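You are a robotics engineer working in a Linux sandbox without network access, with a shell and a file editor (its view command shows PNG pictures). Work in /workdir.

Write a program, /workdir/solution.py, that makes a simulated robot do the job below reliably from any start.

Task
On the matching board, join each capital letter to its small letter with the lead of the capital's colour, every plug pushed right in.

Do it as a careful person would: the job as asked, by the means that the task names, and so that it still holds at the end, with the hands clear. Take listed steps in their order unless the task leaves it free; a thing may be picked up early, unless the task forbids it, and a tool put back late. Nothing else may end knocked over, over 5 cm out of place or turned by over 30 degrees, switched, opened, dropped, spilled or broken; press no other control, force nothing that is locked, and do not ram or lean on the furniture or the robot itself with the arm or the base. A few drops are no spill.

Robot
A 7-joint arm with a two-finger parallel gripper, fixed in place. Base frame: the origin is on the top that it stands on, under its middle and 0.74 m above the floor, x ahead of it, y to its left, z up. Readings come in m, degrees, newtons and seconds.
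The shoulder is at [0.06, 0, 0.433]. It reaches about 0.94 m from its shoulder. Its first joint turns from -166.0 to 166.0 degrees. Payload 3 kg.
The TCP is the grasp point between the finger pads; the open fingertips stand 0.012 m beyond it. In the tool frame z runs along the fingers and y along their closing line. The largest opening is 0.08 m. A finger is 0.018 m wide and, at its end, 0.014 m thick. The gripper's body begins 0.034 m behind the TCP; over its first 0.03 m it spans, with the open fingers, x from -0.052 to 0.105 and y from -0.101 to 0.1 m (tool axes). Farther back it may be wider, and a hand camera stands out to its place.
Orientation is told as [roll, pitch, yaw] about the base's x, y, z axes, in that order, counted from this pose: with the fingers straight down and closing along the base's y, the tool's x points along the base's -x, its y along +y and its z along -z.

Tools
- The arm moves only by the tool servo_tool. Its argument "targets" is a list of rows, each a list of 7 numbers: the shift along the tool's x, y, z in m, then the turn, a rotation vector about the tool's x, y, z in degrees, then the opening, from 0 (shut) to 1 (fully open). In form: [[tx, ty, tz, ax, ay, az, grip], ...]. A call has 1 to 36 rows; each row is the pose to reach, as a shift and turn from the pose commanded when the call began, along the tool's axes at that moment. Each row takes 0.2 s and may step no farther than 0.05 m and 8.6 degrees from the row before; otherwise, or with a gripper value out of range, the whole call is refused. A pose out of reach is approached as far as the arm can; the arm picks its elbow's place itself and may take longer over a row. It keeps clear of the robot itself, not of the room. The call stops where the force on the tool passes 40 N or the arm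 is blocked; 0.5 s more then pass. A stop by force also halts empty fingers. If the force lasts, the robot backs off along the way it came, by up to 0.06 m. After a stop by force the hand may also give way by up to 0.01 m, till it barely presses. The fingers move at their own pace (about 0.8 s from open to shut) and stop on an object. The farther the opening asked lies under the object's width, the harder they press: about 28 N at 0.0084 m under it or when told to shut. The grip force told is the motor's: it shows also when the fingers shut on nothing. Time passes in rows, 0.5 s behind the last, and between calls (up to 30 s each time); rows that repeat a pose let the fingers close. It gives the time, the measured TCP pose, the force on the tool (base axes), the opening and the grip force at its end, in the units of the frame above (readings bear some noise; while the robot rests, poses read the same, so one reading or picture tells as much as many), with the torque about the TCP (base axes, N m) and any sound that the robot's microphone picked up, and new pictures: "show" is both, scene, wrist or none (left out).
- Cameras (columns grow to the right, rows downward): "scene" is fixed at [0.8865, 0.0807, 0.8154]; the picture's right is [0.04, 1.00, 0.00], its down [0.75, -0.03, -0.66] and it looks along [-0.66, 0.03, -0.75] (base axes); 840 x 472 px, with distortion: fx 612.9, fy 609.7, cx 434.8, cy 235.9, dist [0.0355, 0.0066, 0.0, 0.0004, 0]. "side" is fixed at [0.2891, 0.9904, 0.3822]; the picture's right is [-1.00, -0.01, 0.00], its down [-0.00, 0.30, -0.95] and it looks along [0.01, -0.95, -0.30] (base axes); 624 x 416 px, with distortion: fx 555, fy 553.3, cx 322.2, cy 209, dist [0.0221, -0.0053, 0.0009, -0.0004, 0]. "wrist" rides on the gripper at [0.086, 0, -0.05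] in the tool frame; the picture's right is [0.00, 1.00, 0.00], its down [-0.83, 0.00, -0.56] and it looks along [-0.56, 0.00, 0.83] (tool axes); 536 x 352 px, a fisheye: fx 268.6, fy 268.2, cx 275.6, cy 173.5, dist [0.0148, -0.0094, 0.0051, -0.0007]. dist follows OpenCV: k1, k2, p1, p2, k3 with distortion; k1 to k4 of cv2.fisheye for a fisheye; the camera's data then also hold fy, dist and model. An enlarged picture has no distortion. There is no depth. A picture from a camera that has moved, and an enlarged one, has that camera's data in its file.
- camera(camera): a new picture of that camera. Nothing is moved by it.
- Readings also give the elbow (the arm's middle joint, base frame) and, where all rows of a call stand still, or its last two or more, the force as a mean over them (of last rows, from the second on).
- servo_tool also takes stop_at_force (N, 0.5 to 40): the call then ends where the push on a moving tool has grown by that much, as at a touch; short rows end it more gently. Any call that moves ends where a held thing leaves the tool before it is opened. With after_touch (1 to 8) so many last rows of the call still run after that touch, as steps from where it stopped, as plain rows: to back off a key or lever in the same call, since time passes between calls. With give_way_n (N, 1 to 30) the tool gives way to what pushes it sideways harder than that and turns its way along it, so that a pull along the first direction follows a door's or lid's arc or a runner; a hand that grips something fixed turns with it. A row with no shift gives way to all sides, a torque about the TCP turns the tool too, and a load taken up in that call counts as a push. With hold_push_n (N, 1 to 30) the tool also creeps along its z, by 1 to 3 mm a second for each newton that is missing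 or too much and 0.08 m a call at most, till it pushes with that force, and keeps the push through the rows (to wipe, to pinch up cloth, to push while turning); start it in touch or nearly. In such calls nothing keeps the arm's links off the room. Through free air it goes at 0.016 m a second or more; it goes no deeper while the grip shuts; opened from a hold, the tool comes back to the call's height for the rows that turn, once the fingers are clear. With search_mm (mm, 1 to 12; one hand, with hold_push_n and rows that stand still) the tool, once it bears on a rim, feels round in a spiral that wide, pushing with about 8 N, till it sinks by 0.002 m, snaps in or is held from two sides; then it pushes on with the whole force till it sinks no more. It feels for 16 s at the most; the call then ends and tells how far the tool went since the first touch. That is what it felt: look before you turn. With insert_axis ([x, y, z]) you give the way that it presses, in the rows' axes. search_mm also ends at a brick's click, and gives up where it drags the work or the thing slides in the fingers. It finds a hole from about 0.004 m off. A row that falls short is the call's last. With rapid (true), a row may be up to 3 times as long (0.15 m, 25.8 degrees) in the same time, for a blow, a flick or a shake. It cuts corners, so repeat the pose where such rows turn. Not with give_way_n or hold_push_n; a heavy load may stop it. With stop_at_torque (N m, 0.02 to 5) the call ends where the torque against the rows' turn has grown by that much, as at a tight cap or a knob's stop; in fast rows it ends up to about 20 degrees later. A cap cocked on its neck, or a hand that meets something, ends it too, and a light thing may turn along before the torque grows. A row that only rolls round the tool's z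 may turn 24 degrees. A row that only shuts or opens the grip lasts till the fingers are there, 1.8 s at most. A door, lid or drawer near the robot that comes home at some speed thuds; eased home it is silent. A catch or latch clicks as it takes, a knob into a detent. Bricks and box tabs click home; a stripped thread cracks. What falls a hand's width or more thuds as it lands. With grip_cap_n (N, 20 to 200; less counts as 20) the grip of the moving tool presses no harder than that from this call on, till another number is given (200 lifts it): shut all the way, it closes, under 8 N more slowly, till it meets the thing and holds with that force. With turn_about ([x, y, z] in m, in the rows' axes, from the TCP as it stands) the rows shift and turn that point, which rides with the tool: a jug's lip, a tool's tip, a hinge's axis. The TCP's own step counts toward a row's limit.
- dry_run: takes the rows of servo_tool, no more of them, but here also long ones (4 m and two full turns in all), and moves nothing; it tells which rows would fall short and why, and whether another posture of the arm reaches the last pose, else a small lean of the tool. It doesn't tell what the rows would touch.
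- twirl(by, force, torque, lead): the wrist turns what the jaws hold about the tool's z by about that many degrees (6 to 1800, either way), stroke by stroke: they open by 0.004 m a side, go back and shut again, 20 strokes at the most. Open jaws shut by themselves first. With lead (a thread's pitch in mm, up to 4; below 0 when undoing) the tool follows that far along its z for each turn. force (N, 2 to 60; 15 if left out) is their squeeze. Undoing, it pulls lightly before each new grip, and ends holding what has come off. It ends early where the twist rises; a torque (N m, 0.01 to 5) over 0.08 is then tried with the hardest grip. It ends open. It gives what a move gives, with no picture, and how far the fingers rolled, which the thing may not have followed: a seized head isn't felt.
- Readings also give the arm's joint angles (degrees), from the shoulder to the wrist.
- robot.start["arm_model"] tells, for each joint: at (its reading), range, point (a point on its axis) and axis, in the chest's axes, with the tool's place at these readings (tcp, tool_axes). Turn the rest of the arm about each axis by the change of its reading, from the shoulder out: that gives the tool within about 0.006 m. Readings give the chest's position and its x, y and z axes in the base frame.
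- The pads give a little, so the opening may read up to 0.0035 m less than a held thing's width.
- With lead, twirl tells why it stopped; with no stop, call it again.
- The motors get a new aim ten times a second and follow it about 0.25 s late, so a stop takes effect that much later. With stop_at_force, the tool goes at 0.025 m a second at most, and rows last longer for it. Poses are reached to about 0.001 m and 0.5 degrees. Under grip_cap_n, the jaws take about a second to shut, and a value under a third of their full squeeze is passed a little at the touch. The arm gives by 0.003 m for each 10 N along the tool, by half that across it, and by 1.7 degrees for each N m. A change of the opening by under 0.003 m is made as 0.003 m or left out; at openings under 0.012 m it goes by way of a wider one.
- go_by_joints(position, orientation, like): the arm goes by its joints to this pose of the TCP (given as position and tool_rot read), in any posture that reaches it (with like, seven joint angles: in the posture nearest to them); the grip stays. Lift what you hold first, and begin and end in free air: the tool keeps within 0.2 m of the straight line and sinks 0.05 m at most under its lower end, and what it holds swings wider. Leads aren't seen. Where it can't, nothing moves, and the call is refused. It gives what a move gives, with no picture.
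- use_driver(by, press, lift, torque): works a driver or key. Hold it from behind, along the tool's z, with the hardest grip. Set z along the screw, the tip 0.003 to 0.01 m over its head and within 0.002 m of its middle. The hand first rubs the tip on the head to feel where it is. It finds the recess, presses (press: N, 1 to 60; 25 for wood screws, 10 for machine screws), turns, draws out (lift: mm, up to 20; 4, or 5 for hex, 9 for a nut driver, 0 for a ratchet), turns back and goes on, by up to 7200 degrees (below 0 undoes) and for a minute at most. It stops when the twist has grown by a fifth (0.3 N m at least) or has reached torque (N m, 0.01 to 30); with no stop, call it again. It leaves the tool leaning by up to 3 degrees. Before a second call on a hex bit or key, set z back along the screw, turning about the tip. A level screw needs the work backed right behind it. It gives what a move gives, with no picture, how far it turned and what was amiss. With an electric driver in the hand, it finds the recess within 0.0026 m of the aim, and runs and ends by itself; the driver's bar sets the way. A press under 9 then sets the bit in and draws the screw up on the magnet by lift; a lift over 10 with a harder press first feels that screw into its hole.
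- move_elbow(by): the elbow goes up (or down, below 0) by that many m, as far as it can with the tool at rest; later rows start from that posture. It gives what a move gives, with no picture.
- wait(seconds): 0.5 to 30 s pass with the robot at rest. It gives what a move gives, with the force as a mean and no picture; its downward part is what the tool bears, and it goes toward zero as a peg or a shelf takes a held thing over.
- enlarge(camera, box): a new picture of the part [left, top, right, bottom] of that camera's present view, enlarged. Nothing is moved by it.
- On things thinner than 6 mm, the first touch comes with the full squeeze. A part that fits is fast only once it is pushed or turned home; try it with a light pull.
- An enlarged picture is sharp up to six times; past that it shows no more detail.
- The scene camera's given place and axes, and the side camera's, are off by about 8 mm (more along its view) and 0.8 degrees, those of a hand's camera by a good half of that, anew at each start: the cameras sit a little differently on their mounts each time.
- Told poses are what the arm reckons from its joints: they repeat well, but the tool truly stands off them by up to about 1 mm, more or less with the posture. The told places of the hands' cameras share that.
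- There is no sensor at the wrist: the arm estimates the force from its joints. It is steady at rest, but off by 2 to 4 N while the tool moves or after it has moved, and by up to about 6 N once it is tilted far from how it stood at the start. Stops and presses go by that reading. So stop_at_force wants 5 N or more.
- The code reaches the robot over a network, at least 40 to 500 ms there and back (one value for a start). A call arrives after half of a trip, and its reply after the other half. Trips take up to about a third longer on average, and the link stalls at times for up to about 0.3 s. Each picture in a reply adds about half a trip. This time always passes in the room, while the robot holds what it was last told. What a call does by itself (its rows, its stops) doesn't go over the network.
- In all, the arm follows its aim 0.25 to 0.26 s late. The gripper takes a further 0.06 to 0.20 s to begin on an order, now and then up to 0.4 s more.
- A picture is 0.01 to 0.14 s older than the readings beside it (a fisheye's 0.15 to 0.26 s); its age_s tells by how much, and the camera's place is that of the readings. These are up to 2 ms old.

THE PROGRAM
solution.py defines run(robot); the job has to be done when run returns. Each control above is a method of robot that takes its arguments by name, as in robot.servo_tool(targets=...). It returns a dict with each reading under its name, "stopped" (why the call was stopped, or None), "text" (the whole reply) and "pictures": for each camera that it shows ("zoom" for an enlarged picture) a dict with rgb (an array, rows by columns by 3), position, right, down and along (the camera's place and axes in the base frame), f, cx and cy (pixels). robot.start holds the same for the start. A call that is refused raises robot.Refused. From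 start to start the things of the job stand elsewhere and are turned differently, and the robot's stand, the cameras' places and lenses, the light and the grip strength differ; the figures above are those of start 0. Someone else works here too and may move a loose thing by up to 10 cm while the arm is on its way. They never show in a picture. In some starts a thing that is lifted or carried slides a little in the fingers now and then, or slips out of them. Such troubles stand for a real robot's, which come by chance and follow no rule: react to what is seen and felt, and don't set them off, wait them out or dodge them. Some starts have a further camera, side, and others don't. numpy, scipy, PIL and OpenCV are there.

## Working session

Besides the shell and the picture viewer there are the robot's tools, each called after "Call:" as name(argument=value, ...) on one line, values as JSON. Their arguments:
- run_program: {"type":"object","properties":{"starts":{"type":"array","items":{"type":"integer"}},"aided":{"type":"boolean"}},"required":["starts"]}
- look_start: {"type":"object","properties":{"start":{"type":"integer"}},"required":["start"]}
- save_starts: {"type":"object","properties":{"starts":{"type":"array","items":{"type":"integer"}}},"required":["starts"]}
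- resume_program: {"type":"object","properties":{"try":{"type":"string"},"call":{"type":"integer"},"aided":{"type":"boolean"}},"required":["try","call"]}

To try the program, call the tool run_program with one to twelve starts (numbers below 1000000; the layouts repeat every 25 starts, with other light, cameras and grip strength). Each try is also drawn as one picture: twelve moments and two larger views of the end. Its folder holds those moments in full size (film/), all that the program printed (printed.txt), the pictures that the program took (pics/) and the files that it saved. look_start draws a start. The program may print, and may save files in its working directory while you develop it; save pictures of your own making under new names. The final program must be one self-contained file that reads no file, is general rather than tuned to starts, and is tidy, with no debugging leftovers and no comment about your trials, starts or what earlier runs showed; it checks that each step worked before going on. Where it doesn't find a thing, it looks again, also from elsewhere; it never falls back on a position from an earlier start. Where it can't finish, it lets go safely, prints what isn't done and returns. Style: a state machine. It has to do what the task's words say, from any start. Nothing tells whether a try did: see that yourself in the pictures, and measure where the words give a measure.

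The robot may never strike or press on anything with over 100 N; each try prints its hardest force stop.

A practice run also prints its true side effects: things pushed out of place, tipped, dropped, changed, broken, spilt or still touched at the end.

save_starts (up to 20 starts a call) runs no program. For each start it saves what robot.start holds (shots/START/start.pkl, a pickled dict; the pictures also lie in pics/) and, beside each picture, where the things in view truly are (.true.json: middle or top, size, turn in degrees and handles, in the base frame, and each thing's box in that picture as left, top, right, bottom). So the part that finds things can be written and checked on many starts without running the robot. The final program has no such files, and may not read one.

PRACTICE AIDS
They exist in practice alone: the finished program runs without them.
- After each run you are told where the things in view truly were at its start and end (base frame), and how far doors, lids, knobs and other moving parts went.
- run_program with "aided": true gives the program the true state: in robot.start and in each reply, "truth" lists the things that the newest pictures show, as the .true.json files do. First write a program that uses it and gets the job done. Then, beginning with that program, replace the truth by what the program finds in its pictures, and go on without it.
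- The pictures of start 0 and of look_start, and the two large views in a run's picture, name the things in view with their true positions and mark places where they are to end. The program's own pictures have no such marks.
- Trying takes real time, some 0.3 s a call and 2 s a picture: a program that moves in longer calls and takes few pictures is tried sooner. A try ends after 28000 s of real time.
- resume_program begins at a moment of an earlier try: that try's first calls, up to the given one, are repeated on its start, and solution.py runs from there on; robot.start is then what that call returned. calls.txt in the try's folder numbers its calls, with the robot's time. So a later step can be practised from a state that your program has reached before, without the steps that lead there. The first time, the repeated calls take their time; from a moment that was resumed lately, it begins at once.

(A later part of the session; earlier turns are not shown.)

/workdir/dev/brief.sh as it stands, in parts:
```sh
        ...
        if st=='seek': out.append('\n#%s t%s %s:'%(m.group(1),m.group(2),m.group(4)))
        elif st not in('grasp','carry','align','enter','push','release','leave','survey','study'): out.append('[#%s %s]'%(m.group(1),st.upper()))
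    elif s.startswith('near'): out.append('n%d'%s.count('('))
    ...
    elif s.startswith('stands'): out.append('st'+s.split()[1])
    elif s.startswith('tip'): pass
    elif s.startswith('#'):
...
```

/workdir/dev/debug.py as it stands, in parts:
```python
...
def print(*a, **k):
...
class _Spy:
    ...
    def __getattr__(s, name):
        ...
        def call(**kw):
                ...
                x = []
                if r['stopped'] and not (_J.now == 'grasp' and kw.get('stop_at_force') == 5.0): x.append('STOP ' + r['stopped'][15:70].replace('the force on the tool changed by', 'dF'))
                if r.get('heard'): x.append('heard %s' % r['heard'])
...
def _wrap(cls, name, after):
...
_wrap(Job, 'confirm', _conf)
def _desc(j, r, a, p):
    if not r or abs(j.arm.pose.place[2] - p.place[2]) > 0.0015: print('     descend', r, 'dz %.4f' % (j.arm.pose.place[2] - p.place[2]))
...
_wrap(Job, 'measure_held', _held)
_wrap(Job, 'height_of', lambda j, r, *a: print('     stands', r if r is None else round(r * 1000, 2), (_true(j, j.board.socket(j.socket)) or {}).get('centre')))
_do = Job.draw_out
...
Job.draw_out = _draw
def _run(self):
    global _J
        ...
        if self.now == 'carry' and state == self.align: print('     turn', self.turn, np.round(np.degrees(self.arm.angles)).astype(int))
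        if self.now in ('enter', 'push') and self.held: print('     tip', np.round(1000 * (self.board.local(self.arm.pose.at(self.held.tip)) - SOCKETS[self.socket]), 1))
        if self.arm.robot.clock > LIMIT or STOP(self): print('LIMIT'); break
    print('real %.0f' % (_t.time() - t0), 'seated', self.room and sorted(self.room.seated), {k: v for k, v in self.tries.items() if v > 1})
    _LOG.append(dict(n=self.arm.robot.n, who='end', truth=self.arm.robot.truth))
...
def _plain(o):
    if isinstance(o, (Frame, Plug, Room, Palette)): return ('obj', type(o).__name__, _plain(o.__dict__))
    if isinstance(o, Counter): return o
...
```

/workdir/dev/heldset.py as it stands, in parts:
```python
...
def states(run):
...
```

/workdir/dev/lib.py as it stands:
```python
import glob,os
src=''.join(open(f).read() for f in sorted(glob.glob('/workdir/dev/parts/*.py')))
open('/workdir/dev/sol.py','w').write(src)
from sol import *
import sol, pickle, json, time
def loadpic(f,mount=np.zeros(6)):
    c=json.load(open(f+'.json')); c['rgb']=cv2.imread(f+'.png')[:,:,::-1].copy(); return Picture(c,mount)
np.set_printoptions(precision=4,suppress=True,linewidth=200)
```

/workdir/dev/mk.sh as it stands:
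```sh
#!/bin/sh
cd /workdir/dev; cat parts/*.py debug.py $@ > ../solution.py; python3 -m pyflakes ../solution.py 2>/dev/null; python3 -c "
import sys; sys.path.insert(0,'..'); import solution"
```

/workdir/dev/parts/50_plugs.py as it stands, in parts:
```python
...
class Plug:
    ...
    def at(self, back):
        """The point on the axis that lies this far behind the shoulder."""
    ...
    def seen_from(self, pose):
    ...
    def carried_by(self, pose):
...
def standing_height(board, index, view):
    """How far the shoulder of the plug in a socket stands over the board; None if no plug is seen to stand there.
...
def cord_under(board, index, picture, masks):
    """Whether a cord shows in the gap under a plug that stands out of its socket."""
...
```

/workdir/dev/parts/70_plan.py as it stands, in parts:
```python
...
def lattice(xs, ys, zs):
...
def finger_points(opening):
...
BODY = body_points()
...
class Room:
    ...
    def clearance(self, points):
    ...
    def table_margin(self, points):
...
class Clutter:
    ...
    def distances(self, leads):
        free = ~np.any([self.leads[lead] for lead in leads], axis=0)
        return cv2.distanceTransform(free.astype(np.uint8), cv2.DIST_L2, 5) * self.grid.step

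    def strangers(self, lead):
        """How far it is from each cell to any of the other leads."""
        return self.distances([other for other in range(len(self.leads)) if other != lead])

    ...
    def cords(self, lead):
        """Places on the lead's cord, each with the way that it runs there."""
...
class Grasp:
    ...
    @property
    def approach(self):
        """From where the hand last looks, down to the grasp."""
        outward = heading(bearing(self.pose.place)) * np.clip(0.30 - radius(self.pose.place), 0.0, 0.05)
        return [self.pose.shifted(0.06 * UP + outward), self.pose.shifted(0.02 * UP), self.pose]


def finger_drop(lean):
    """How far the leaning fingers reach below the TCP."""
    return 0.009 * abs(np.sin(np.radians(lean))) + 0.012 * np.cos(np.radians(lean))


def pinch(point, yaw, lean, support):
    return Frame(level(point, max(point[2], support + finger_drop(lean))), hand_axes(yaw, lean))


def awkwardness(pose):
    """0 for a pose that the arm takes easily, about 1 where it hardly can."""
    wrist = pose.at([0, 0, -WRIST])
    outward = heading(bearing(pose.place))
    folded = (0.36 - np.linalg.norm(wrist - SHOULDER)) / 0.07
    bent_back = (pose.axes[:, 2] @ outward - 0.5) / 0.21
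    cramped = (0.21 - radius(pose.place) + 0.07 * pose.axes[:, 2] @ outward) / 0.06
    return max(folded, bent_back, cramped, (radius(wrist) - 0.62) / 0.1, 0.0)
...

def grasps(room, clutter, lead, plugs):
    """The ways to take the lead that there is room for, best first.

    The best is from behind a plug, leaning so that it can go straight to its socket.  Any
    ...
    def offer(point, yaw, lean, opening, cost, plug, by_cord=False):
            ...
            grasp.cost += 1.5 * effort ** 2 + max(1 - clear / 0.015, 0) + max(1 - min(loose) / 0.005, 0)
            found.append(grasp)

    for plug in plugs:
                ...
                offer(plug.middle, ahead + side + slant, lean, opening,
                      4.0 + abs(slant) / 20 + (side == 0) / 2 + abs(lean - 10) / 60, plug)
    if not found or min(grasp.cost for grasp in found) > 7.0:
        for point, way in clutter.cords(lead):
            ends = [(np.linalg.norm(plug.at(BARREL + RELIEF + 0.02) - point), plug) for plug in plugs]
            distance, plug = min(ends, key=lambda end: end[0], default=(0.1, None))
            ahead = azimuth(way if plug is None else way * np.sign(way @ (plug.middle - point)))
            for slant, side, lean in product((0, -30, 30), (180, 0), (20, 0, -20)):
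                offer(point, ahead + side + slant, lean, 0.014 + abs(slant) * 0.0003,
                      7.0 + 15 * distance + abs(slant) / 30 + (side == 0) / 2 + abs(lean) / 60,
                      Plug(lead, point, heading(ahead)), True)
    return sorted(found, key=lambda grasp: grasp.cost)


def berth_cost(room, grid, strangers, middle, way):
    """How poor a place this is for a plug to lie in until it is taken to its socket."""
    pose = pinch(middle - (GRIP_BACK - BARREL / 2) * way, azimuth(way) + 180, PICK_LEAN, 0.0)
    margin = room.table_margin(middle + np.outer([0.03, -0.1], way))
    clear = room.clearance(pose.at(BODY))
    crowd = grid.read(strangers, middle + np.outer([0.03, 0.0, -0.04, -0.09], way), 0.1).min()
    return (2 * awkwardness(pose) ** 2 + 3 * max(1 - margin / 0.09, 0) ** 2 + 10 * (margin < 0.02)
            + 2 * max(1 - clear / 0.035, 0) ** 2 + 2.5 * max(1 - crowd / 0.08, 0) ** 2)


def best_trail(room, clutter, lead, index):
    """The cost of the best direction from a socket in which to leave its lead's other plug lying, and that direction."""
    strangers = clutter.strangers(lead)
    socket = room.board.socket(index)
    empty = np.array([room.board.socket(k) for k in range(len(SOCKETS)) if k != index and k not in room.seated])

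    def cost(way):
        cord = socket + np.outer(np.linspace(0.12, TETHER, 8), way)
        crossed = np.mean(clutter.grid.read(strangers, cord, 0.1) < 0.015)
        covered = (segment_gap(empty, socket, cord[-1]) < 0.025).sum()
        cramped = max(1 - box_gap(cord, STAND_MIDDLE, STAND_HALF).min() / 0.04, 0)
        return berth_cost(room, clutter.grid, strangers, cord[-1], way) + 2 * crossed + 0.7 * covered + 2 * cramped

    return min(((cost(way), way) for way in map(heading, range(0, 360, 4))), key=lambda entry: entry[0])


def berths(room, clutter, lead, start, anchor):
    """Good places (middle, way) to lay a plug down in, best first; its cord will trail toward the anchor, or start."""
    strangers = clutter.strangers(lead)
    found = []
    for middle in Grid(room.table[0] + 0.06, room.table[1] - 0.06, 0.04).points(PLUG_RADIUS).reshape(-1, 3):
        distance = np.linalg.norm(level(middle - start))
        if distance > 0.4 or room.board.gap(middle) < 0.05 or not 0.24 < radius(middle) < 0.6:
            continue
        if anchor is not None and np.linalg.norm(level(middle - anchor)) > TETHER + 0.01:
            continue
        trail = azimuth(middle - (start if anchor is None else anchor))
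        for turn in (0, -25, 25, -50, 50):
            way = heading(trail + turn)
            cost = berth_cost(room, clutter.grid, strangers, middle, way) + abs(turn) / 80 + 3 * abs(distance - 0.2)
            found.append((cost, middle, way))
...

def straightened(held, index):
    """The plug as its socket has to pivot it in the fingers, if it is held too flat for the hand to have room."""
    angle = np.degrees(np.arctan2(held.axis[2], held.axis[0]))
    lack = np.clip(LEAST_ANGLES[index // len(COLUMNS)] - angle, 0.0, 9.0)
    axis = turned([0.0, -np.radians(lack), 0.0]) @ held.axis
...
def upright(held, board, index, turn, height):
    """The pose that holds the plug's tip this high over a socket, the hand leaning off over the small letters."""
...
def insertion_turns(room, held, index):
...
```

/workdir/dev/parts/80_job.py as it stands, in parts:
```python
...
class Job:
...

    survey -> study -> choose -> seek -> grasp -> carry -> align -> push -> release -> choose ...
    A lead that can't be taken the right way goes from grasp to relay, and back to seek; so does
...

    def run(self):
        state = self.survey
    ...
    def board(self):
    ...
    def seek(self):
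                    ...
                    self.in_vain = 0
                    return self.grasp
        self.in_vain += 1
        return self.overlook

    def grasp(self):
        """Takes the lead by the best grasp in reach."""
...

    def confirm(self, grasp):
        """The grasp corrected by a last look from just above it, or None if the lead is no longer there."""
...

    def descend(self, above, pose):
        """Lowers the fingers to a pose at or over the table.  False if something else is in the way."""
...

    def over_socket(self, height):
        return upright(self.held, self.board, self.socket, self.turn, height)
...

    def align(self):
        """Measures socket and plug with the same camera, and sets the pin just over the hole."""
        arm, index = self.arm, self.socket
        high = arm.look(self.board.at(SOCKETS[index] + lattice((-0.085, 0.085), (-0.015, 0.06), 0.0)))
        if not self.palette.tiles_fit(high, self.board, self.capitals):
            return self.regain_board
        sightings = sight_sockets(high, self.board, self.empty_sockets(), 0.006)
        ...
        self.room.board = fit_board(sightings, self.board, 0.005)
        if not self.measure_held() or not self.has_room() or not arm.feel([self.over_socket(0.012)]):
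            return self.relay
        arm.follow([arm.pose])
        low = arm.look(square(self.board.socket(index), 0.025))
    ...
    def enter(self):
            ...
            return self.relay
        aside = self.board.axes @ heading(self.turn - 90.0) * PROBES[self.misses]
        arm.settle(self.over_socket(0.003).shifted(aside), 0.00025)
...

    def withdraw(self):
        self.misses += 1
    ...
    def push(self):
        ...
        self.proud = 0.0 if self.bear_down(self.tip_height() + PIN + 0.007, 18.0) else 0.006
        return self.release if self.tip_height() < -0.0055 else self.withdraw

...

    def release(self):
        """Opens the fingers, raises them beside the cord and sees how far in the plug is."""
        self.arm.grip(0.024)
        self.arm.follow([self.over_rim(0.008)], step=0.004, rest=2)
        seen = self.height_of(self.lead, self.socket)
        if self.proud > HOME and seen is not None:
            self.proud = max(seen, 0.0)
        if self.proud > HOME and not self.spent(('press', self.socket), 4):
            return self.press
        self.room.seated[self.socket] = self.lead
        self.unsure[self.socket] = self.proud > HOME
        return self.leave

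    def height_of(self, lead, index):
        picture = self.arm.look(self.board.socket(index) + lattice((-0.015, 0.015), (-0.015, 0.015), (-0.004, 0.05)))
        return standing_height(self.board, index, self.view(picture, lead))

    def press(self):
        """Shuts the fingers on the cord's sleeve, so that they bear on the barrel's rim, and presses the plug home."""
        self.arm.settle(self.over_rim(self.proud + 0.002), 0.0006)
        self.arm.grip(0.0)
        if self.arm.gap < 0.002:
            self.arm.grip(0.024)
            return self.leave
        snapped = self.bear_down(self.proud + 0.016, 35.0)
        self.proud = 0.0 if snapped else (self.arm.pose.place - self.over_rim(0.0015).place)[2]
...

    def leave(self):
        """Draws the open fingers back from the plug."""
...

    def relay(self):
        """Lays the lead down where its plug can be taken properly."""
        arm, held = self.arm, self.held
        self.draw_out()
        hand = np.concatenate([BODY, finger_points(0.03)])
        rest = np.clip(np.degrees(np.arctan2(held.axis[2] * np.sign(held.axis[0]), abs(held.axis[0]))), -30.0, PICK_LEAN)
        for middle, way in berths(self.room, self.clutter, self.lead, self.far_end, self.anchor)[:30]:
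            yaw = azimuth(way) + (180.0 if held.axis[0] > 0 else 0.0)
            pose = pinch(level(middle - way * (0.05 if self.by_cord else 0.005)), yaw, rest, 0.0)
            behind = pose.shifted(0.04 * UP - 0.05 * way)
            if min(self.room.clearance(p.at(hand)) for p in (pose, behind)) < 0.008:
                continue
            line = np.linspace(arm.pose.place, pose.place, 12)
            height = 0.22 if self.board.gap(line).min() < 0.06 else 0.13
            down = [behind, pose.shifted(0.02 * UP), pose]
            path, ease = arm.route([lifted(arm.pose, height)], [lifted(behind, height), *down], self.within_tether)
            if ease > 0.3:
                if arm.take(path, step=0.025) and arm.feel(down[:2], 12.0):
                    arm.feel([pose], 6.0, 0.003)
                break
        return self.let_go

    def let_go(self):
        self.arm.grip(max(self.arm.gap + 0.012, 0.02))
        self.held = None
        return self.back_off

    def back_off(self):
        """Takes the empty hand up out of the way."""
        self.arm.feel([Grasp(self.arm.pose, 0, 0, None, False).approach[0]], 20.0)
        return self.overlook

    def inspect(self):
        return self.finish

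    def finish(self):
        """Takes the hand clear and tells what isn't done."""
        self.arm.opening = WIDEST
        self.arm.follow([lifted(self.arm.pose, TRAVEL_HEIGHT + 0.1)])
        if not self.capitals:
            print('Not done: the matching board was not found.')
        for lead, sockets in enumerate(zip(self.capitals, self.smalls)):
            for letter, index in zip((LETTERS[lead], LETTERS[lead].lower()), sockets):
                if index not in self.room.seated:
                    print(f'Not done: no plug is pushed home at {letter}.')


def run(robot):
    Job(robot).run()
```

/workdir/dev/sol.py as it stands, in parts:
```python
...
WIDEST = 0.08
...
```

```bash
cd /workdir/dev; cp -r parts parts_022; python3 - <<'E'
p='parts/70_plan.py'; s=open(p).read()
def sub(a,b,new):
    global s
    i=s.index(a); j=s.index(b,i) if b else len(s)
    s=s[:i]+new+s[j:]
def rep(a,b):
    global s
    assert s.count(a)==1,(a,s.count(a)); s=s.replace(a,b)

rep('''def awkwardness(pose):''','''def from_behind(middle, way):
    """The pose for the right grasp of a plug that lies flat on the table."""
    return pinch(level(middle - (GRIP_BACK - BARREL / 2) * way), azimuth(way) + 180, PICK_LEAN, 0.0)


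def gripped(lead):
    """A plug in the tool's axes, as the right grasp holds it."""
    plug = Plug(lead, PLUG_RADIUS * UP, heading(0.0))
    return plug.seen_from(from_behind(plug.middle, plug.axis))


def grip_angle(held):
    return np.degrees(np.arctan2(held.axis[2], abs(held.axis[0])))


def awkwardness(pose):''')
rep('''def grasps(room, clutter, lead, plugs):
    """The ways to take the lead that there is room for, best first.
''','''def grasps(room, clutter, lead, plugs, tried):
    """The ways to take the lead that there is room for, best first; those like the poses tried before come late.
''')
rep('''            found.append(grasp)
''','''            grasp.cost += sum(2.0 * grasp.pose.near(pose, 0.015, 20.0) + grasp.pose.near(pose, 0.02, 181.0) for pose in tried)
            found.append(grasp)
''')
rep("4.0 + abs(slant) / 20 + (side == 0) / 2 + abs(lean - 10) / 60, plug)","3.5 + abs(slant) / 20 + 1.5 * (side == 0) + abs(lean - 10) / 60, plug)")
sub("    if not found or min(grasp.cost for grasp in found) > 7.0:","    return sorted(found, key=lambda grasp: grasp.cost)",'''    for point, way in clutter.cords(lead):
        ends = [(np.linalg.norm(plug.at(BARREL + RELIEF + 0.02) - point), plug) for plug in plugs]
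        distance, plug = min(ends, key=lambda end: end[0], default=(0.1, None))
        ahead = azimuth(way if plug is None else way * np.sign(way @ (plug.middle - point)))
        for slant, side, lean in product((0, -30, 30), (180, 0), (20, 0, -20)):
            offer(point, ahead + side + slant, lean, 0.014 + abs(slant) * 0.0003,
                  7.5 + 15 * distance + abs(slant) / 30 + (side == 0) / 2 + abs(lean) / 60,
                  Plug(lead, point, heading(ahead)), True)
''')
sub("def berth_cost(","def straightened(",'''def berth_cost(room, grid, strangers, middle, way):
    """How poor a place this is for a plug to lie in until it is taken to its socket."""
    pose = from_behind(middle, way)
    margin = room.table_margin(middle + np.outer([0.03, -0.1], way))
    clear = room.clearance(pose.at(BODY))
    crowd = grid.read(strangers, middle + np.outer([0.03, 0.0, -0.04], way), 0.1).min()
    return (2 * awkwardness(pose) ** 2 + 3 * max(1 - margin / 0.09, 0) ** 2 + 10 * (margin < 0.02)
            + 2 * max(1 - clear / 0.035, 0) ** 2 + 2.5 * max(1 - crowd / 0.06, 0) ** 2)


def best_trail(room, clutter, lead, index):
    """The cost of the best direction from a capital in which to leave its lead's other plug lying, and that direction.

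    The hand pushes the cord behind the capitals' row, so only from the row's ends can it run toward the front.
    """
    strangers = clutter.strangers(lead)
    loose = clutter.distances([k for k in range(len(clutter.leads)) if k != lead and k not in room.seated.values()])
    socket = room.board.socket(index)
    empty = np.array([room.board.socket(k) for k in range(len(SOCKETS)) if k != index and k not in room.seated])
    angles = np.arange(-45 if index == len(COLUMNS) - 1 else 0, 226 if index == 0 else 181, 3)

    def cost(way):
        cord = socket + np.outer(np.linspace(0.06, TETHER, 20), way)
        crossed = clutter.grid.read(loose, cord, 0.1).min() < 0.015
        covered = (segment_gap(empty, socket, cord[-1]) < 0.025).sum()
        cramped = max(1 - box_gap(cord, STAND_MIDDLE, STAND_HALF).min() / 0.04, 0)
        return berth_cost(room, clutter.grid, strangers, cord[-1], way) + 1.5 * crossed + 0.5 * covered + 2 * cramped

    ways = [heading(azimuth(room.board.axes[:, 0]) + angle) for angle in angles]
    return min(((cost(way), way) for way in ways), key=lambda entry: entry[0])


def berths(room, clutter, lead, source, anchor):
    """Good places (middle, way) to lay a plug down in that was taken up at source, best first.

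    A plugged lead may be caught on others, so it isn't stretched farther than it lay; a loose one needs a free lane.
    """
    strangers = clutter.strangers(lead)
    found = []
    for middle in Grid(room.table[0] + 0.06, room.table[1] - 0.06, 0.035).points(0.0).reshape(-1, 3):
        distance = np.linalg.norm(level(middle - source))
        if distance > 0.4 or room.board.gap(middle) < 0.04 or not 0.24 < radius(middle) < 0.6:
            continue
        if anchor is not None and np.linalg.norm(level(middle - anchor)) > TETHER:
            continue
        for way in map(heading, range(0, 360, 20)):
            if anchor is None:
                lane = middle - np.outer(np.linspace(0.05, 0.35, 11), way)
                gap = min(clutter.grid.read(strangers, lane, 0.1).min(), room.clearance(lane), room.table_margin(lane))
                cost = 2 * distance + 2.5 * max(1 - gap / 0.05, 0)
            else:
                stretch = np.linalg.norm(level(middle - anchor)) - max(np.linalg.norm(level(source - anchor)), 0.2)
                cost = 5 * distance + 40 * max(stretch, 0) + (wrap(azimuth(way) - azimuth(middle - anchor)) / 70) ** 2
            if cost < 5.0:
                found.append((cost + berth_cost(room, clutter.grid, strangers, middle, way), middle, way))
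    return [(middle, way) for _, middle, way in sorted(found, key=lambda entry: entry[0])]


''')
rep('''    angle = np.degrees(np.arctan2(held.axis[2], held.axis[0]))
    lack = np.clip(LEAST_ANGLES[index // len(COLUMNS)] - angle, 0.0, 9.0)''','''    lack = np.clip(LEAST_ANGLES[index // len(COLUMNS)] - grip_angle(held), 0.0, 9.0)''')
rep('''        free = ~np.any([self.leads[lead] for lead in leads], axis=0)
        return cv2.distanceTransform(free.astype(np.uint8), cv2.DIST_L2, 5) * self.grid.step''','''        """How far it is from each cell to any of these leads."""
        free = ~np.array(self.leads)[list(leads)].any(0)
        return np.minimum(cv2.distanceTransform(free.astype(np.uint8), cv2.DIST_L2, 5) * self.grid.step, 1.0)''')
rep('''        """How far it is from each cell to any of the other leads."""
''','')
open(p,'w').write(s)

p='parts/80_job.py'; s=open(p).read()
sub('''    survey -> study''','''    def run(self):''','''    survey -> study -> overlook -> choose -> seek -> approach -> take -> carry -> align -> enter
    -> push -> release -> leave -> overlook ...  When no plug is left: inspect -> finish.

    A plug that can't be taken the right way where it lies, or has slid in the fingers, goes through
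    relay and regrip.  A cord on the socket calls for sweep, a pin on the rim for withdraw, and a plug
    that stands out for press or pull_out.  What comes to nothing ends in let_go and a new look.
    """

    def __init__(self, robot):
        self.arm = Arm(robot)
        self.room = self.palette = self.clutter = None
        self.capitals, self.smalls = [], []     # the sockets of each lead
        self.home = set()                       # the sockets whose plugs are right in
        self.overview, self.in_vain = [], 0
        self.lead = self.socket = None          # the plug in work
        self.plugs, self.nearby = [], None      # what seek found
        self.grasp = self.held = None           # held is the plug in the tool's axes
        self.rest = None                        # where the rest of its lead lies
        self.turn = 0.0                         # of the hand about the socket
        self.obstacle = None                    # a cord on the socket
        self.misses, self.presses, self.proud = 0, 0, 0.0
        self.tries, self.tried = Counter(), []

''')
rep("                    return self.grasp\n","                    return self.approach\n")
sub("    def grasp(self):","    def confirm(",'''    def approach(self):
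        """Brings the open fingers over the lead, for the best grasp in reach."""
        arm, best = self.arm, (np.inf, None, None)
        for grasp in grasps(self.room, self.nearby, self.lead, self.plugs, self.tried)[:60]:
            if grasp.cost > best[0]:
                break
            path, ease = arm.route([lifted(arm.pose, 0.17)], [lifted(grasp.approach[0], 0.17), *grasp.approach])
            if path is not None and grasp.cost + 2.0 * (1.0 - ease) ** 2 < best[0]:
                best = grasp.cost + 2.0 * (1.0 - ease) ** 2, grasp, path
        _, grasp, path = best
        if grasp is None:
            return self.overlook
        self.tried.append(grasp.pose)
        arrived = arm.take(path) and arm.follow(grasp.approach[:1], step=0.02, rest=2)
        self.grasp = self.confirm(grasp) if arrived else None
        if self.grasp is None:
            return self.back_off
        self.rest = self.nearby.grid.points(0.0)[self.nearby.leads[self.lead]].mean(0) if self.nearby.leads[self.lead].any() else grasp.pose.place
        arm.grip(grasp.opening)
        return self.take if arm.feel(self.grasp.approach[1:2]) else self.back_off

''')
sub("    def descend(self","    def over_socket(",'''    def take(self):
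        """Lowers the fingers round the lead, shuts them and lifts it a little."""
        arm, grasp = self.arm, self.grasp
        if not self.descend(grasp.pose):
            return self.back_off
        arm.grip(0.0)
        if not self.holding():
            return self.let_go
        self.held = grasp.plug.seen_from(arm.pose)
        self.held.middle[1], self.held.axis = 0.0, unit(self.held.axis * [1, 0, 1])
        arm.feel([arm.pose.shifted(0.025 * UP)], 15.0)
        if not self.faces_camera() or not self.measure_held():
            return self.relay
        astray = np.linalg.norm(self.held.at(GRIP_BACK) - gripped(self.lead).at(GRIP_BACK))
        return self.carry if astray < 0.006 and grip_angle(self.held) > PICK_LEAN - 8.0 else self.relay

    def descend(self, pose):
        """Lowers the fingers to a pose at the table.  False if something thicker than a cord is in the way."""
        arm = self.arm
        if not arm.feel([pose.shifted(0.005 * UP)]) and arm.pose.place[2] > pose.place[2] + 0.006:
            return False
        arm.settle(pose.shifted(0.005 * UP), 0.0007)
        if not arm.feel([pose.shifted(-0.0025 * UP)], 5.0, 0.0012):
            arm.follow([arm.pose.shifted(0.0004 * UP)])
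        return arm.pose.place[2] < pose.place[2] + 0.0052

    def holding(self):
        return (0.0008 < self.arm.gap < 0.0085) if self.grasp.by_cord else (0.009 < self.arm.gap < 0.0135)

    def faces_camera(self):
        """Whether the hand holds a plug, with the pin on the camera's side."""
        return not self.grasp.by_cord and self.held.axis[0] > 0

    def within_tether(self, path):
        anchor = self.anchor
        return anchor is None or all(np.linalg.norm(pose.place - anchor - 0.04 * UP) < TETHER + 0.015 for pose in path)

    def lift_off(self):
        """The way up: toward the rest of the lead, which peels it off instead of dragging it; a loose one till it hangs."""
        pose, anchor = self.arm.pose, self.anchor
        toward = level((self.rest if anchor is None else anchor) - pose.place)
        peeled = Frame(pose.place + unit(toward) * min(np.linalg.norm(toward), 0.08), hand_axes(yaw_of(pose), 10.0))
        heights = (0.2, HANG_HEIGHT) if anchor is None else (0.2,)
        return [pose.shifted(0.03 * UP), *[lifted(peeled, height) for height in heights]]

    def way_to_socket(self, turn, trail):
        """The poses from high over the socket down to the first look at it; a loose end is laid along the trail."""
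        hover, anchor = upright(self.held, self.board, self.socket, turn, HOVER), self.anchor
        if anchor is not None:
            outward = unit(level(hover.axes[:, 0]))
            return [lifted(replace(hover, place=level((anchor + hover.place) / 2 + 0.06 * outward, 0.27))),
                    hover.shifted(0.06 * outward + 0.04 * UP), hover.shifted(0.04 * outward), hover]
        poses = []
        for distance, height in ((0.3, HANG_HEIGHT), (0.29, 0.3), (0.18, 0.245), (0.08, 0.19)):
            place = level(hover.place + distance * trail, height)
            yaw = wrap(yaw_of(hover) - bearing(place) - 180.0)
            pose = Frame(place, turned(-np.radians(max(yaw - 10.0, 0.0)) * UP) @ hover.axes)
            poses.append(lifted(pose.shifted(unit(level(pose.axes[:, 0])) * 0.07 * min(distance / 0.29, 1.0))))
        return [*poses, hover]

    def carry(self):
        """Brings the plug upright over its socket."""
        arm, best = self.arm, (np.inf, None, None, None)
        trail = best_trail(self.room, self.clutter, self.lead, self.socket)[1] if self.anchor is None else None
        for cost, turn in insertion_turns(self.room, self.held, self.socket):
            if cost < best[0]:
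                down = self.way_to_socket(turn, trail)
                home = upright(self.held, self.board, self.socket, turn, -PIN)
                path, ease = arm.route(self.lift_off(), [*down, home], self.within_tether)
                if path is not None and cost + 2.0 * (1.0 - ease) ** 2 < best[0]:
                    best = cost + 2.0 * (1.0 - ease) ** 2, turn, path, down
        _, turn, path, down = best
        if path is None:
            return self.relay
        arrived = arm.take(path, step=0.025) and self.holding() and arm.follow(down[1:], step=0.025, rest=2)
        if not self.holding():
            return self.let_go
        self.turn, self.misses = turn, 0
        self.rest = arm.pose.place + (0.0 if trail is None else trail * TETHER / 2)
        return self.align if arrived else self.relay

''')
rep('''        """Measures socket and plug with the same camera, and sets the pin just over the hole."""
''','''        """Measures socket and plug with the same camera, and sets the pin just over the hole.

        The plug comes in level from the front, so that its barrel pushes hanging cords aside, not down.
        """
''')
rep('''        if not self.measure_held() or not self.has_room() or not arm.feel([self.over_socket(0.012)]):
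            return self.relay
''','''        if not self.measure_held() or not self.has_room():
            return self.relay
        front = self.over_socket(0.007).shifted(0.025 * self.toward_hand())
        if not arm.feel([front.shifted(0.045 * UP), front, self.over_socket(0.007)]):
            return self.relay
''')
rep('''    def align(self):''','''    def toward_hand(self):
        return self.board.axes @ heading(self.turn - 90.0)

    def align(self):''')
sub("        aside = self.board.axes @ heading(self.turn - 90.0) * PROBES","    def withdraw(",'''        aside = self.toward_hand() * PROBES[self.misses]
        arm.settle(self.over_socket(0.003).shifted(aside), 0.00025)
        if not arm.feel([self.over_socket(-0.0045).shifted(aside)], 5.0, 0.0008) and self.tip_height() < -0.0009:
            arm.feel([self.over_socket(-0.0055).shifted(aside)], 10.0, 0.0008)
        return self.push if self.tip_height() < -0.0023 else self.withdraw

''')
rep('''        return self.release if self.tip_height() < -0.0055 else self.withdraw''','''        self.presses = 0
        return self.release if self.tip_height() < -0.0055 else self.withdraw''')
sub("    def release(self):","    def press(self):",'''    def release(self):
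        """Opens the fingers, raises them beside the cord and sees how far in the plug is."""
        index = self.socket
        self.arm.grip(0.024)
        self.arm.follow([self.over_rim(0.008)], step=0.004, rest=2)
        picture = self.look_at_socket(index)
        seen = standing_height(self.board, index, self.view(picture))
        self.proud = self.proud if seen is None else max(seen, 0.0)
        if self.proud > HOME:
            masks = [self.palette.mask(picture, lead) for lead in range(len(self.capitals)) if lead != self.lead]
            pinched = cord_under(self.board, index, picture, masks)
            if self.presses < 3 and not (pinched and self.tries['pull', index] < 2):
                return self.press
            if not self.spent(('pull', index), 4):
                self.obstacle = (np.zeros(3), -self.toward_hand()) if pinched else None
                return self.pull_out
        else:
            self.home.add(index)
        self.room.seated[index] = self.lead
        return self.leave

    def look_at_socket(self, index):
        return self.arm.look(self.board.socket(index) + lattice((-0.015, 0.015), (-0.015, 0.015), (-0.004, 0.05)))

''')
rep('''        self.arm.settle(self.over_rim(self.proud + 0.002), 0.0006)
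''','''        self.presses += 1
        self.arm.settle(self.over_rim(self.proud + 0.002), 0.0006)
''')
rep('''    def leave(self):''','''    def pull_out(self):
        """Takes a plug that won't go home by its barrel, and draws it out for a new start."""
        arm, self.held, self.misses = self.arm, gripped(self.lead), 0
        arm.settle(self.over_socket(self.proud - PIN), 0.0006)
        arm.grip(0.0)
        if not (arm.feel([self.over_socket(0.012)], 30.0, 0.002) and self.holding() and self.measure_held()):
            return self.release
        if self.obstacle is not None:
            return self.sweep
        arm.follow([self.over_socket(HOVER)], step=0.015, rest=2)
        return self.align

    def leave(self):''')
sub("    def relay(self):","    def let_go(",'''    def relay(self):
        """Lays the lead down where there is room to take its plug the right way."""
        arm, held, anchor = self.arm, self.held, self.anchor
        hand = np.concatenate([BODY, finger_points(0.03)])
        lean = np.clip(grip_angle(held) * np.sign(held.axis[0]), -30.0, PICK_LEAN)
        steps = [(0.05, 0.16)] if anchor is not None else [(0.3, HANG_HEIGHT), (0.29, 0.3), (0.14, 0.14)]
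        for middle, way in berths(self.room, self.clutter, self.lead, self.grasp.plug.middle, anchor)[:60]:
            yaw = azimuth(way) + (180.0 if held.axis[0] > 0 else 0.0)
            pose = pinch(middle - way * (0.05 if self.grasp.by_cord else 0.005), yaw, lean, 0.0)
            high = [lifted(Frame(level(pose.place - back * way, height), hand_axes(yaw, min(lean, 20.0)))) for back, height in steps]
            low = [pose.shifted(0.05 * UP - 0.03 * way), pose.shifted(0.02 * UP)]
            last = [pose, from_behind(middle, way)] if self.faces_camera() else [pose]
            if min(self.room.clearance(p.at(hand)) for p in low + last) < 0.005:
                continue
            path, ease = arm.route(self.lift_off(), high + low + last, self.within_tether)
            if ease > 0.25:
                self.rest = middle - way * TETHER / 2
                if arm.take(path, 0.025) and self.holding() and arm.follow(high[1:] + low[:1], 0.025) and arm.feel(low[1:], 12.0):
                    arm.feel([pose], 6.0, 0.003)
                    if self.holding() and self.faces_camera() and not self.spent(('regrip', self.socket), MOST_TRIES):
                        return self.regrip
                break
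        return self.set_down

    def regrip(self):
        """Loosens the fingers, which keep the plug from turning away, and leans the hand for the right grasp."""
        arm, plug = self.arm, self.held.carried_by(self.arm.pose)
        plug = Plug(self.lead, level(plug.middle, PLUG_RADIUS), unit(level(plug.axis)))
        self.grasp = Grasp(from_behind(plug.middle, plug.axis), 0.018, 0.0, plug, False)
        arm.grip(self.grasp.opening)
        leaned = arm.feel([arm.pose.shifted(0.004 * UP), self.grasp.pose.shifted(0.005 * UP)], 15.0)
        return self.take if leaned else self.back_off

    def set_down(self):
        """Lowers what the hand still holds till it touches something."""
        arm = self.arm
        if self.holding() and arm.pose.place[2] > 0.03:
            arm.feel([replace(arm.pose, place=level(arm.pose.place, 0.02))], 6.0)
        return self.let_go

''')
sub("    def inspect(self):","def run(robot)",'''    def inspect(self):
        """Looks at the plugs from the front: one that stands out is pressed again, one that is gone is sought again."""
        seated = self.room.seated
        heights, empty = {index: [] for index in seated}, Counter()
        self.arm.opening = WIDEST
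        for turn in (-25.0, 25.0):
            doubted = [index for index in seated if min(heights[index], default=1.0) > HOME]
            if doubted and self.arm.travel(viewpoint(self.board.place, 0.3, azimuth(self.board.axes[:, 1]) + turn, -16.0)):
                for index in doubted:
                    view = self.view(self.look_at_socket(index), seated[index])
                    height = standing_height(self.board, index, view)
                    heights[index] += [] if height is None else [height]
                    empty[index] += height is None and is_empty(self.board, index, view)
        for index in list(seated):
            if empty[index] == 2 or min(heights[index], default=0.0) > HOME:
                self.home.discard(index)
                if not self.spent(('inspect', index), 2):
                    self.lead, self.socket = seated.pop(index), index
                    return self.revisit if heights[index] else self.overlook
        return self.finish

    def revisit(self):
        """Brings the open fingers back to a plug that stands out."""
        arm, self.held, self.turn = self.arm, gripped(self.lead), 0.0
        self.grasp = Grasp(self.over_socket(-PIN), 0.024, 0.0, self.held, False)
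        self.presses, self.proud, arm.opening = 0, 0.006, self.grasp.opening
        pose = self.over_rim(0.012)
        if arm.travel(pose.shifted(-0.12 * pose.axes[:, 2])) and arm.feel([pose], 12.0):
            return self.release
        self.room.seated[self.socket] = self.lead
        return self.leave

    def finish(self):
        """Takes the hand clear and tells what isn't done."""
        self.arm.opening = WIDEST
        self.arm.follow([lifted(self.arm.pose, TRAVEL_HEIGHT + 0.1)])
        if not self.capitals:
            print('Not done: the matching board was not found.')
        for lead, sockets in enumerate(zip(self.capitals, self.smalls)):
            for letter, index in zip((LETTERS[lead], LETTERS[lead].lower()), sockets):
                if index not in self.home:
                    print(f'Not done: no plug is pushed home at {letter}.')


''')
open(p,'w').write(s)

p='parts/50_plugs.py'; s=open(p).read()
s+='''

def is_empty(board, index, view):
    """Whether a socket's disc is plain to see, with nothing of the lead's colour in its middle."""
    picture, mask = view
    points = board.socket(index) + lattice(*[np.arange(-0.003, 0.0031, 0.001)] * 2, 0.0)[None]
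    return picture.sample(points, mask).mean() < 0.3 and find_disc(picture, board, index, 0.004) is not None
'''
open(p,'w').write(s)
E
cat > t32.py <<'E'
from heldset import *
import sys
for run in sys.argv[1:]:
    out=[]
    for e,j,rest in states(run):
        if e['state']=='carry' and j.held is not None:
            a=j.arm; t0=time.time()
            j.rest=j.nearby.grid.points(0.0)[j.nearby.leads[j.lead]].mean(0) if j.nearby.leads[j.lead].any() else a.pose.place
            c,trail=best_trail(j.room,j.clutter,j.lead,j.socket) if j.anchor is None else (0,None)
            best=0
            for cost,turn in insertion_turns(j.room,j.held,j.socket)[:3]:
                down=j.way_to_socket(turn,trail); home=upright(j.held,j.board,j.socket,turn,-PIN)
                path,ease=a.route(j.lift_off(),[*down,home],j.within_tether); best=max(best,ease)
                if best>0.8: break
            out.append('%s:%.2f%s'%('ABCDcadb'[j.socket],best,'' if trail is None else '(az%.0f c%.1f)'%(azimuth(trail),c)))
    print(run,*out)
E
for r in 25 27 28 29 31 35; do python3 t32.py 022_start$r; done
```

```text
022_start25 D:1.00(az131 c0.0) C:1.00(az134 c0.7) A:0.46(az-67 c0.3) B:0.64(az-100 c0.4) b:0.00 b:0.00 a:0.70 c:0.00 d:0.84 b:0.00
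022_start27 D:1.00(az136 c0.0) C:1.00(az109 c0.9) B:0.58(az115 c4.3)
022_start28 D:1.00(az141 c0.0) C:0.66(az147 c0.0) B:0.00(az124 c2.4) A:0.57(az-59 c0.6) B:1.00(az124 c2.4) b:0.48 a:0.62 a:0.63 c:0.00 c:0.17 d:0.74 c:0.00
022_start29 D:1.00(az138 c0.0) C:1.00(az144 c0.0) A:0.00(az-69 c0.0) B:0.55(az-90 c1.3) B:0.51(az-90 c1.3) a:0.74 b:0.74 c:0.44 c:0.41 d:0.95
022_start31 D:0.45(az79 c0.0) A:0.18(az172 c0.0) C:1.00(az-143 c0.2)
022_start35 D:0.61(az77 c0.0) C:0.80(az-151 c0.0) A:0.97(az-157 c0.0) A:0.00(az-158 c0.0) A:1.00(az-158 c0.0) B:1.00(az-131 c0.3) b:0.31 a:0.00 c:0.74 d:0.70 d:0.58 d:0.53
```

```bash
cd /workdir/dev; python3 - <<'E'
p='parts/80_job.py'; s=open(p).read()
def sub(a,b,new):
    global s
    i=s.index(a); j=s.index(b,i) if b else len(s)
    s=s[:i]+new+s[j:]
def rep(a,b):
    global s
    assert s.count(a)==1,(a,s.count(a)); s=s.replace(a,b)
sub("    def lift_off(self):","    def way_to_socket(",'''    def lift_off(self, poses):
        """The easiest way up and round to the first of these poses, and its ease with the rest.

        It rises toward the rest of the lead, which peels it off instead of dragging it; a loose lead till it hangs.
        """
        pose, anchor, best = self.arm.pose, self.anchor, (None, 0.0)
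        toward = level((self.rest if anchor is None else anchor) - pose.place)
        place = pose.place + unit(toward) * min(np.linalg.norm(toward), 0.08)
        for axes in (pose.axes, hand_axes(yaw_of(pose), 30.0), hand_axes(yaw_of(pose), 10.0)):
            if best[1] < 0.6:
                up = [lifted(Frame(place, axes), height) for height in ((0.2, HANG_HEIGHT) if anchor is None else (0.2,))]
                best = max(best, self.arm.route([pose.shifted(0.03 * UP), *up], poses, self.within_tether), key=lambda way: way[1])
        return best

''')
rep("arm.route(self.lift_off(), [*down, home], self.within_tether)","self.lift_off([*down, home])")
rep("arm.route(self.lift_off(), high + low + last, self.within_tether)","self.lift_off(high + low + last)")
open(p,'w').write(s)
E
sed -i 's/path,ease=a.route(j.lift_off(),\[\*down,home\],j.within_tether)/path,ease=j.lift_off([*down,home])/' t32.py
for r in 25 27 28 29 31 35; do python3 t32.py 022_start$r; done
```

```text
022_start25 D:1.00(az131 c0.0) C:1.00(az134 c0.7) A:0.46(az-67 c0.3) B:0.78(az-100 c0.4) b:0.00 b:0.00 a:0.72 c:0.60 d:1.00 b:0.00
022_start27 D:1.00(az136 c0.0) C:1.00(az109 c0.9) B:0.58(az115 c4.3)
022_start28 D:1.00(az141 c0.0) C:0.76(az147 c0.0) B:0.00(az124 c2.4) A:0.57(az-59 c0.6) B:1.00(az124 c2.4) b:0.71 a:0.70 a:0.74 c:0.00 c:0.78 d:0.94 c:0.00
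022_start29 D:1.00(az138 c0.0) C:1.00(az144 c0.0) A:0.71(az-69 c0.0) B:1.00(az-90 c1.3) B:0.51(az-90 c1.3) a:0.67 b:0.93 c:0.68 c:0.41 d:1.00
022_start31 D:1.00(az79 c0.0) A:1.00(az172 c0.0) C:1.00(az-143 c0.2)
022_start35 D:1.00(az77 c0.0) C:1.00(az-151 c0.0) A:0.97(az-157 c0.0) A:0.12(az-158 c0.0) A:1.00(az-158 c0.0) B:1.00(az-131 c0.3) b:0.74 a:0.00 c:0.63 d:0.86 d:0.59 d:0.55
```

```bash
cd /workdir/dev; cat > t31.py <<'E'
from heldset import *
for run,sock in (('022_start35',5),):
    for e,j,rest in states(run):
        if j.socket==sock and e['state']=='carry':
            a=j.arm; J=a.joints
            print(run,np.degrees(a.angles).round(),a.pose.place,yaw_of(a.pose),j.anchor)
            for cost,turn in insertion_turns(j.room,j.held,j.socket):
                down=j.way_to_socket(turn,None); home=upright(j.held,j.board,j.socket,turn,-PIN)
                print(turn,j.lift_off([*down,home])[1],j.within_tether(down), down[0].place, yaw_of(home)-bearing(home.place))
            down=j.way_to_socket(0,None); home=upright(j.held,j.board,j.socket,0,-PIN)
            for axes in (a.pose.axes, hand_axes(yaw_of(a.pose), 30.0), hand_axes(yaw_of(a.pose), 10.0)):
              toward=level(j.anchor-a.pose.place); up=lifted(Frame(a.pose.place+unit(toward)*0.08,axes),0.2)
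              for ow in (0,1):
                path=[a.pose.shifted(0.03*UP),up,*swing(up,down[0],ow,False)]
                print(ow,j.within_tether(path),[round(a.ease(path[:k]),2) for k in range(1,len(path)+1)],a.ease(path,down[1:]+[home]))
E
python3 t31.py
```

```text
022_start35 [ -98.   42.   12.  135. -118.   55.   -9.] [ 0.0198 -0.4464  0.0403] 34.785263435720694 [ 0.2709 -0.3123  0.0401]
0 0.0 True [ 0.3608 -0.2834  0.27  ] -140.0824159083451
-5 0.0 True [ 0.3603 -0.289   0.27  ] -144.98405209943766
5 0.0 True [ 0.3608 -0.2778  0.27  ] -135.17386641742348
-10 0.0 True [ 0.3593 -0.2946  0.27  ] -149.87950683841473
10 0.0 True [ 0.3604 -0.2721  0.27  ] -130.25771249773626
-20 0.0 True [ 0.3558 -0.3053  0.27  ] -159.6549730414925
20 0.0 True [ 0.358  -0.2611  0.27  ] -120.40006044793284
-30 0.0 True [ 0.3506 -0.3153  0.27  ] -169.41529490087083
30 0.0 True [ 0.3537 -0.2507  0.27  ] -110.50493462258379
-45 0.0 True [ 0.3397 -0.3281  0.27  ] -184.04234639573033
45 0.0 True [ 0.3441 -0.2368  0.27  ] -95.58450093846298
0 False [1.0, 1.0, 1.0, 1.0, 1.0, 1.0, 1.0, 1.0, np.float64(0.29), np.float64(0.13)] 0.13331912110012817
1 False [1.0, 1.0, 1.0, np.float64(0.51), np.float64(0.51), np.float64(0.51), np.float64(0.51)] 0.5087227085243464
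0 False [1.0, 1.0, 1.0, 1.0, 1.0, 1.0, np.float64(0.83), np.float64(0.83), np.float64(0.78), np.float64(0.16)] 0.1612258295751368
1 False [1.0, 1.0, np.float64(0.72), np.float64(0.72), np.float64(0.72), np.float64(0.72), np.float64(0.72)] 0.7192526008162903
0 False [1.0, np.float64(0.92), np.float64(0.92), np.float64(0.92), np.float64(0.8), np.float64(0.39), np.float64(0.37), np.float64(0.37), np.float64(0.37), np.float64(0.37)] 0.3666373105325591
1 False [1.0, np.float64(0.92), np.float64(0.92), np.float64(0.92), np.float64(0.92), np.float64(0.92), np.float64(0.92)] 0.9180772007458111
```

```bash
cd /workdir/dev; python3 - <<'E'
p='parts/80_job.py'; s=open(p).read()
s=s.replace("< TETHER + 0.015 for pose in path)","< TETHER + 0.015 for pose in path[1:])")
open(p,'w').write(s)
p='debug.py'; s=open(p).read()
s=s.replace("_J.now == 'grasp' and","_J.now == 'take' and")
s=s.replace("def _desc(j, r, a, p):","def _desc(j, r, p):")
i=s.index("_wrap(Job, 'height_of'"); j=s.index("def _run(self)")
s=s[:i]+'''_sh = standing_height
def standing_height(board, index, view):
    r = _sh(board, index, view)
    T = [t for t in _J.arm.robot.truth or [] if t['name'].endswith('plug') and np.linalg.norm(t['centre'] - board.socket(index)) < 0.03]
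    print('     stands', r if r is None else round(r * 1000, 2), 'ABCDcadb'[index], T and T[0]['centre'])
    return r
_cu = cord_under
def cord_under(*a):
    r = _cu(*a)
    if r: print('     pinched')
    return r
_bt = best_trail
def best_trail(*a):
    r = _bt(*a)
    if _J.now == 'carry': print('     trail az%.0f c%.1f' % (azimuth(r[1]), r[0]))
    return r
'''+s[j:]
s=s.replace("isinstance(o, (Frame, Plug, Room, Palette))","isinstance(o, (Frame, Plug, Room, Palette, Grasp))")
s=s.replace("        if self.now in ('enter', 'push') and self.held:","        if self.now == 'relay': print('     laid', np.round(self.arm.pose.place, 3), 'yaw %.0f' % yaw_of(self.arm.pose))\n        if self.now in ('enter', 'push') and self.held:")
s=s.replace("'seated', self.room and sorted(self.room.seated), {k: v for k, v in self.tries.items() if v > 1})","'t%.0f' % self.arm.robot.clock, 'home', sorted(self.home), ' '.join('%s%s:%d' % (*k, v) for k, v in self.tries.items() if v > 1 and isinstance(k, tuple)))")
open(p,'w').write(s)
E
sed -i "s/elif st not in('grasp','carry'/elif st not in('grasp','approach','take','carry'/; s/elif s.startswith('tip'): pass/elif s.startswith(('tip','under')): pass/" brief.sh
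cat lim.py; cat resume.py; cat y1.py; python3 t32.py 022_start35
```

```text
LIMIT = 1500
STOP = lambda j: j.tries['seek', j.socket] > 3 or j.tries['regain', j.socket] > 1


# ---- development only: go on from a logged state.  Needs FROM = (run, call)
def _unplain(o):
    if isinstance(o, tuple) and len(o) == 3 and isinstance(o[0], str) and o[0] == 'obj':
        x = object.__new__(globals()[o[1]]); x.__dict__.update(_unplain(o[2])); return x
    if isinstance(o, Counter): return o
    if isinstance(o, dict): return {k: _unplain(v) for k, v in o.items()}
    if isinstance(o, list): return [_unplain(v) for v in o]
    return o
def _uncl(d):
    if not d: return None
    c = object.__new__(Clutter); low, step, shape = d['grid']
    c.grid = Grid(low, low + (np.array(shape) - 0.5) * step, step)
    c.leads = [np.unpackbits(m)[:shape[0] * shape[1]].reshape(shape).astype(bool) for m in d['leads']]; c.plugs = _unplain(d['plugs'])
    return c
def run(robot):
    global RESUME
    name, call = FROM[:2]
    log = _pk.load(open('/workdir/runs/%s/log.pkl' % name, 'rb'))
    first = next((e['start'] for e in log if e['who'] == 'start'), None) or _pk.load(open('/workdir/shots/%s/start.pkl' % name.split('start')[1], 'rb'))
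    e = [e for e in log if e['who'] == 'state' and e['n'] == call and (len(FROM) < 3 or e['state'] == FROM[2])][-1]
    now = {k: v for k, v in robot.start.items() if k != 'pictures'}
    if 'joint angles' not in now: now = {k: v for k, v in robot.wait(seconds=0.5).items() if k != 'pictures'}; call += 1
    robot.start.update(first); robot.start.update({k: v for k, v in now.items() if not k.startswith('chest')})
    spy = _Spy(robot); spy.n = call; spy.clock = now['clock']; spy.truth = now.get('truth')
    job = Job(spy)
    job.__dict__.update(_unplain(_pk.loads(e['job'])))
    job.arm.mount, job.arm.bias, job.arm.opening = e['arm']; job.arm.note(robot.start)
    job.clutter, job.nearby = _uncl(e['clutter']), _uncl(e['nearby'])
    if job.nearby: job.plugs = [p for p in job.nearby.plugs if p.lead == job.lead]
    RESUME = lambda j: (globals().get('PREP') or (lambda j: None))(j) or getattr(j, e['state'])
    job.run()
FROM = ('018_start1', 67)
def PREP(j):
    arm = j.arm
    def show(tag):
        r = arm.reply; t = _true(j, j.board.socket(j.socket))
        print('%-6s t%.1f corner' % (tag, r['clock']), np.round(1000 * (j.board.local(arm.pose.at([0.009, 0, 0.012])) - SOCKETS[j.socket]), 1), 'F', np.round(np.array(r['wrist_force']) @ j.board.axes, 1), r['finger_gap'], r['finger_force'], t['centre'], t['tilt'], r.get('heard'))
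    show('start')
    arm.feel([arm.pose.shifted(-0.012 * UP)], 12.0, 0.002); show('push')
    arm.grip(0.024); show('open')
    arm.robot.enlarge(camera='side', box=[280, 150, 400, 260])
    pose = Frame(j.board.socket(j.socket) + (BARREL + 0.0075) * UP - arm.pose.axes @ [0.009, 0, 0.012], arm.pose.axes)
    arm.follow([pose], step=0.004); arm.settle(pose); show('up')
    arm.look(j.board.socket(j.socket) + lattice((-0.02, 0.02), (-0.02, 0.02), (-0.004, 0.058)))
    arm.grip(0.0); show('shut')
    arm.look(j.board.socket(j.socket) + lattice((-0.02, 0.02), (-0.02, 0.02), (-0.004, 0.058)))
    for d in range(2, 20, 2):
        ok = arm.follow([arm.pose.shifted(-0.002 * UP)], step=0.002, rest=2); show('%d' % d)
        if not ok: break
    arm.grip(0.026); show('open')
    arm.feel([arm.pose.shifted(-0.04 * arm.pose.axes[:, 2])], 15.0); show('back')
    j.height_of(j.lead, j.socket)
    def end(): return None
    return end
022_start35 D:1.00(az77 c0.0) C:1.00(az-151 c0.0) A:0.97(az-157 c0.0) A:0.12(az-158 c0.0) A:1.00(az-158 c0.0) B:1.00(az-131 c0.3) b:0.74 a:0.56 c:0.63 d:0.86 d:0.59 d:0.55
```

```bash
cd /workdir/dev; cat > y2.py <<'E'
FROM = ('022_start25', 205)
LIMIT = 520
def PREP(j):
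    j.home = {2, 3}; j.room.seated.pop(0, None); j.presses = 3; j.rest = j.arm.pose.place
    j.grasp = Grasp(j.arm.pose, 0.02, 0, Plug(0, np.array([0.35, -0.15, 0.006]), heading(0)), False)
    return j.release
E
./mk.sh resume.py y2.py
```

```text
(no output)
```

Call:
resume_program(try="022_start25", call=205, aided=true)

```text
start 25: the program ran to its end; ended at 525 s after 92 calls; force stops 0; side effects: none; picture: runs/023_start25/film.png
truly, at the start (base frame, m): pink lead middle [0.193, -0.039, 0.004]; pink plug middle [0.275, -0.122, 0.006], turned 33.0 degrees; pink plug middle [0.24, -0.144, 0.007], turned 30.0 degrees; yellow lead middle [0.33, -0.099, 0.004]; yellow plug middle [0.372, -0.208, 0.006], turned 9.0 degrees; yellow plug middle [0.331, -0.214, 0.007], turned 7.0 degrees; green lead middle [0.514, -0.084, 0.004]; green plug middle [0.496, -0.199, 0.006], turned -21.0 degrees; green plug middle [0.457, -0.184, 0.007], turned -23.0 degrees; blue lead middle [0.51, 0.348, 0.004]; blue plug middle [0.404, 0.396, 0.006], turned -126.0 degrees; blue plug middle [0.428, 0.429, 0.007], turned -128.0 degrees; matching board middle [0.332, 0.162, 0.02], turned 98.0 degrees
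truly, at the end (base frame, m): pink lead middle [0.296, -0.013, 0.031]; pink plug middle [0.325, 0.06, 0.052], turned 150.0 degrees; pink plug middle [0.421, -0.11, 0.006], turned 52.0 degrees; yellow lead middle [0.248, 0.051, 0.033]; yellow plug middle [0.315, 0.126, 0.052], turned 143.0 degrees; yellow plug middle [0.287, -0.11, 0.006], turned 11.0 degrees; green lead middle [0.232, 0.263, 0.043]; green plug middle [0.305, 0.191, 0.052], turned 141.0 degrees; green plug middle [0.252, 0.414, 0.006], turned 173.0 degrees; blue lead middle [0.215, 0.297, 0.036]; blue plug middle [0.158, 0.458, 0.006], turned 19.0 degrees; blue plug middle [0.295, 0.256, 0.052], turned 137.0 degrees; matching board middle [0.332, 0.162, 0.02], turned 99.0 degrees
LIMIT
real 189 t525 home [0, 1, 2, 3] press0:5
```

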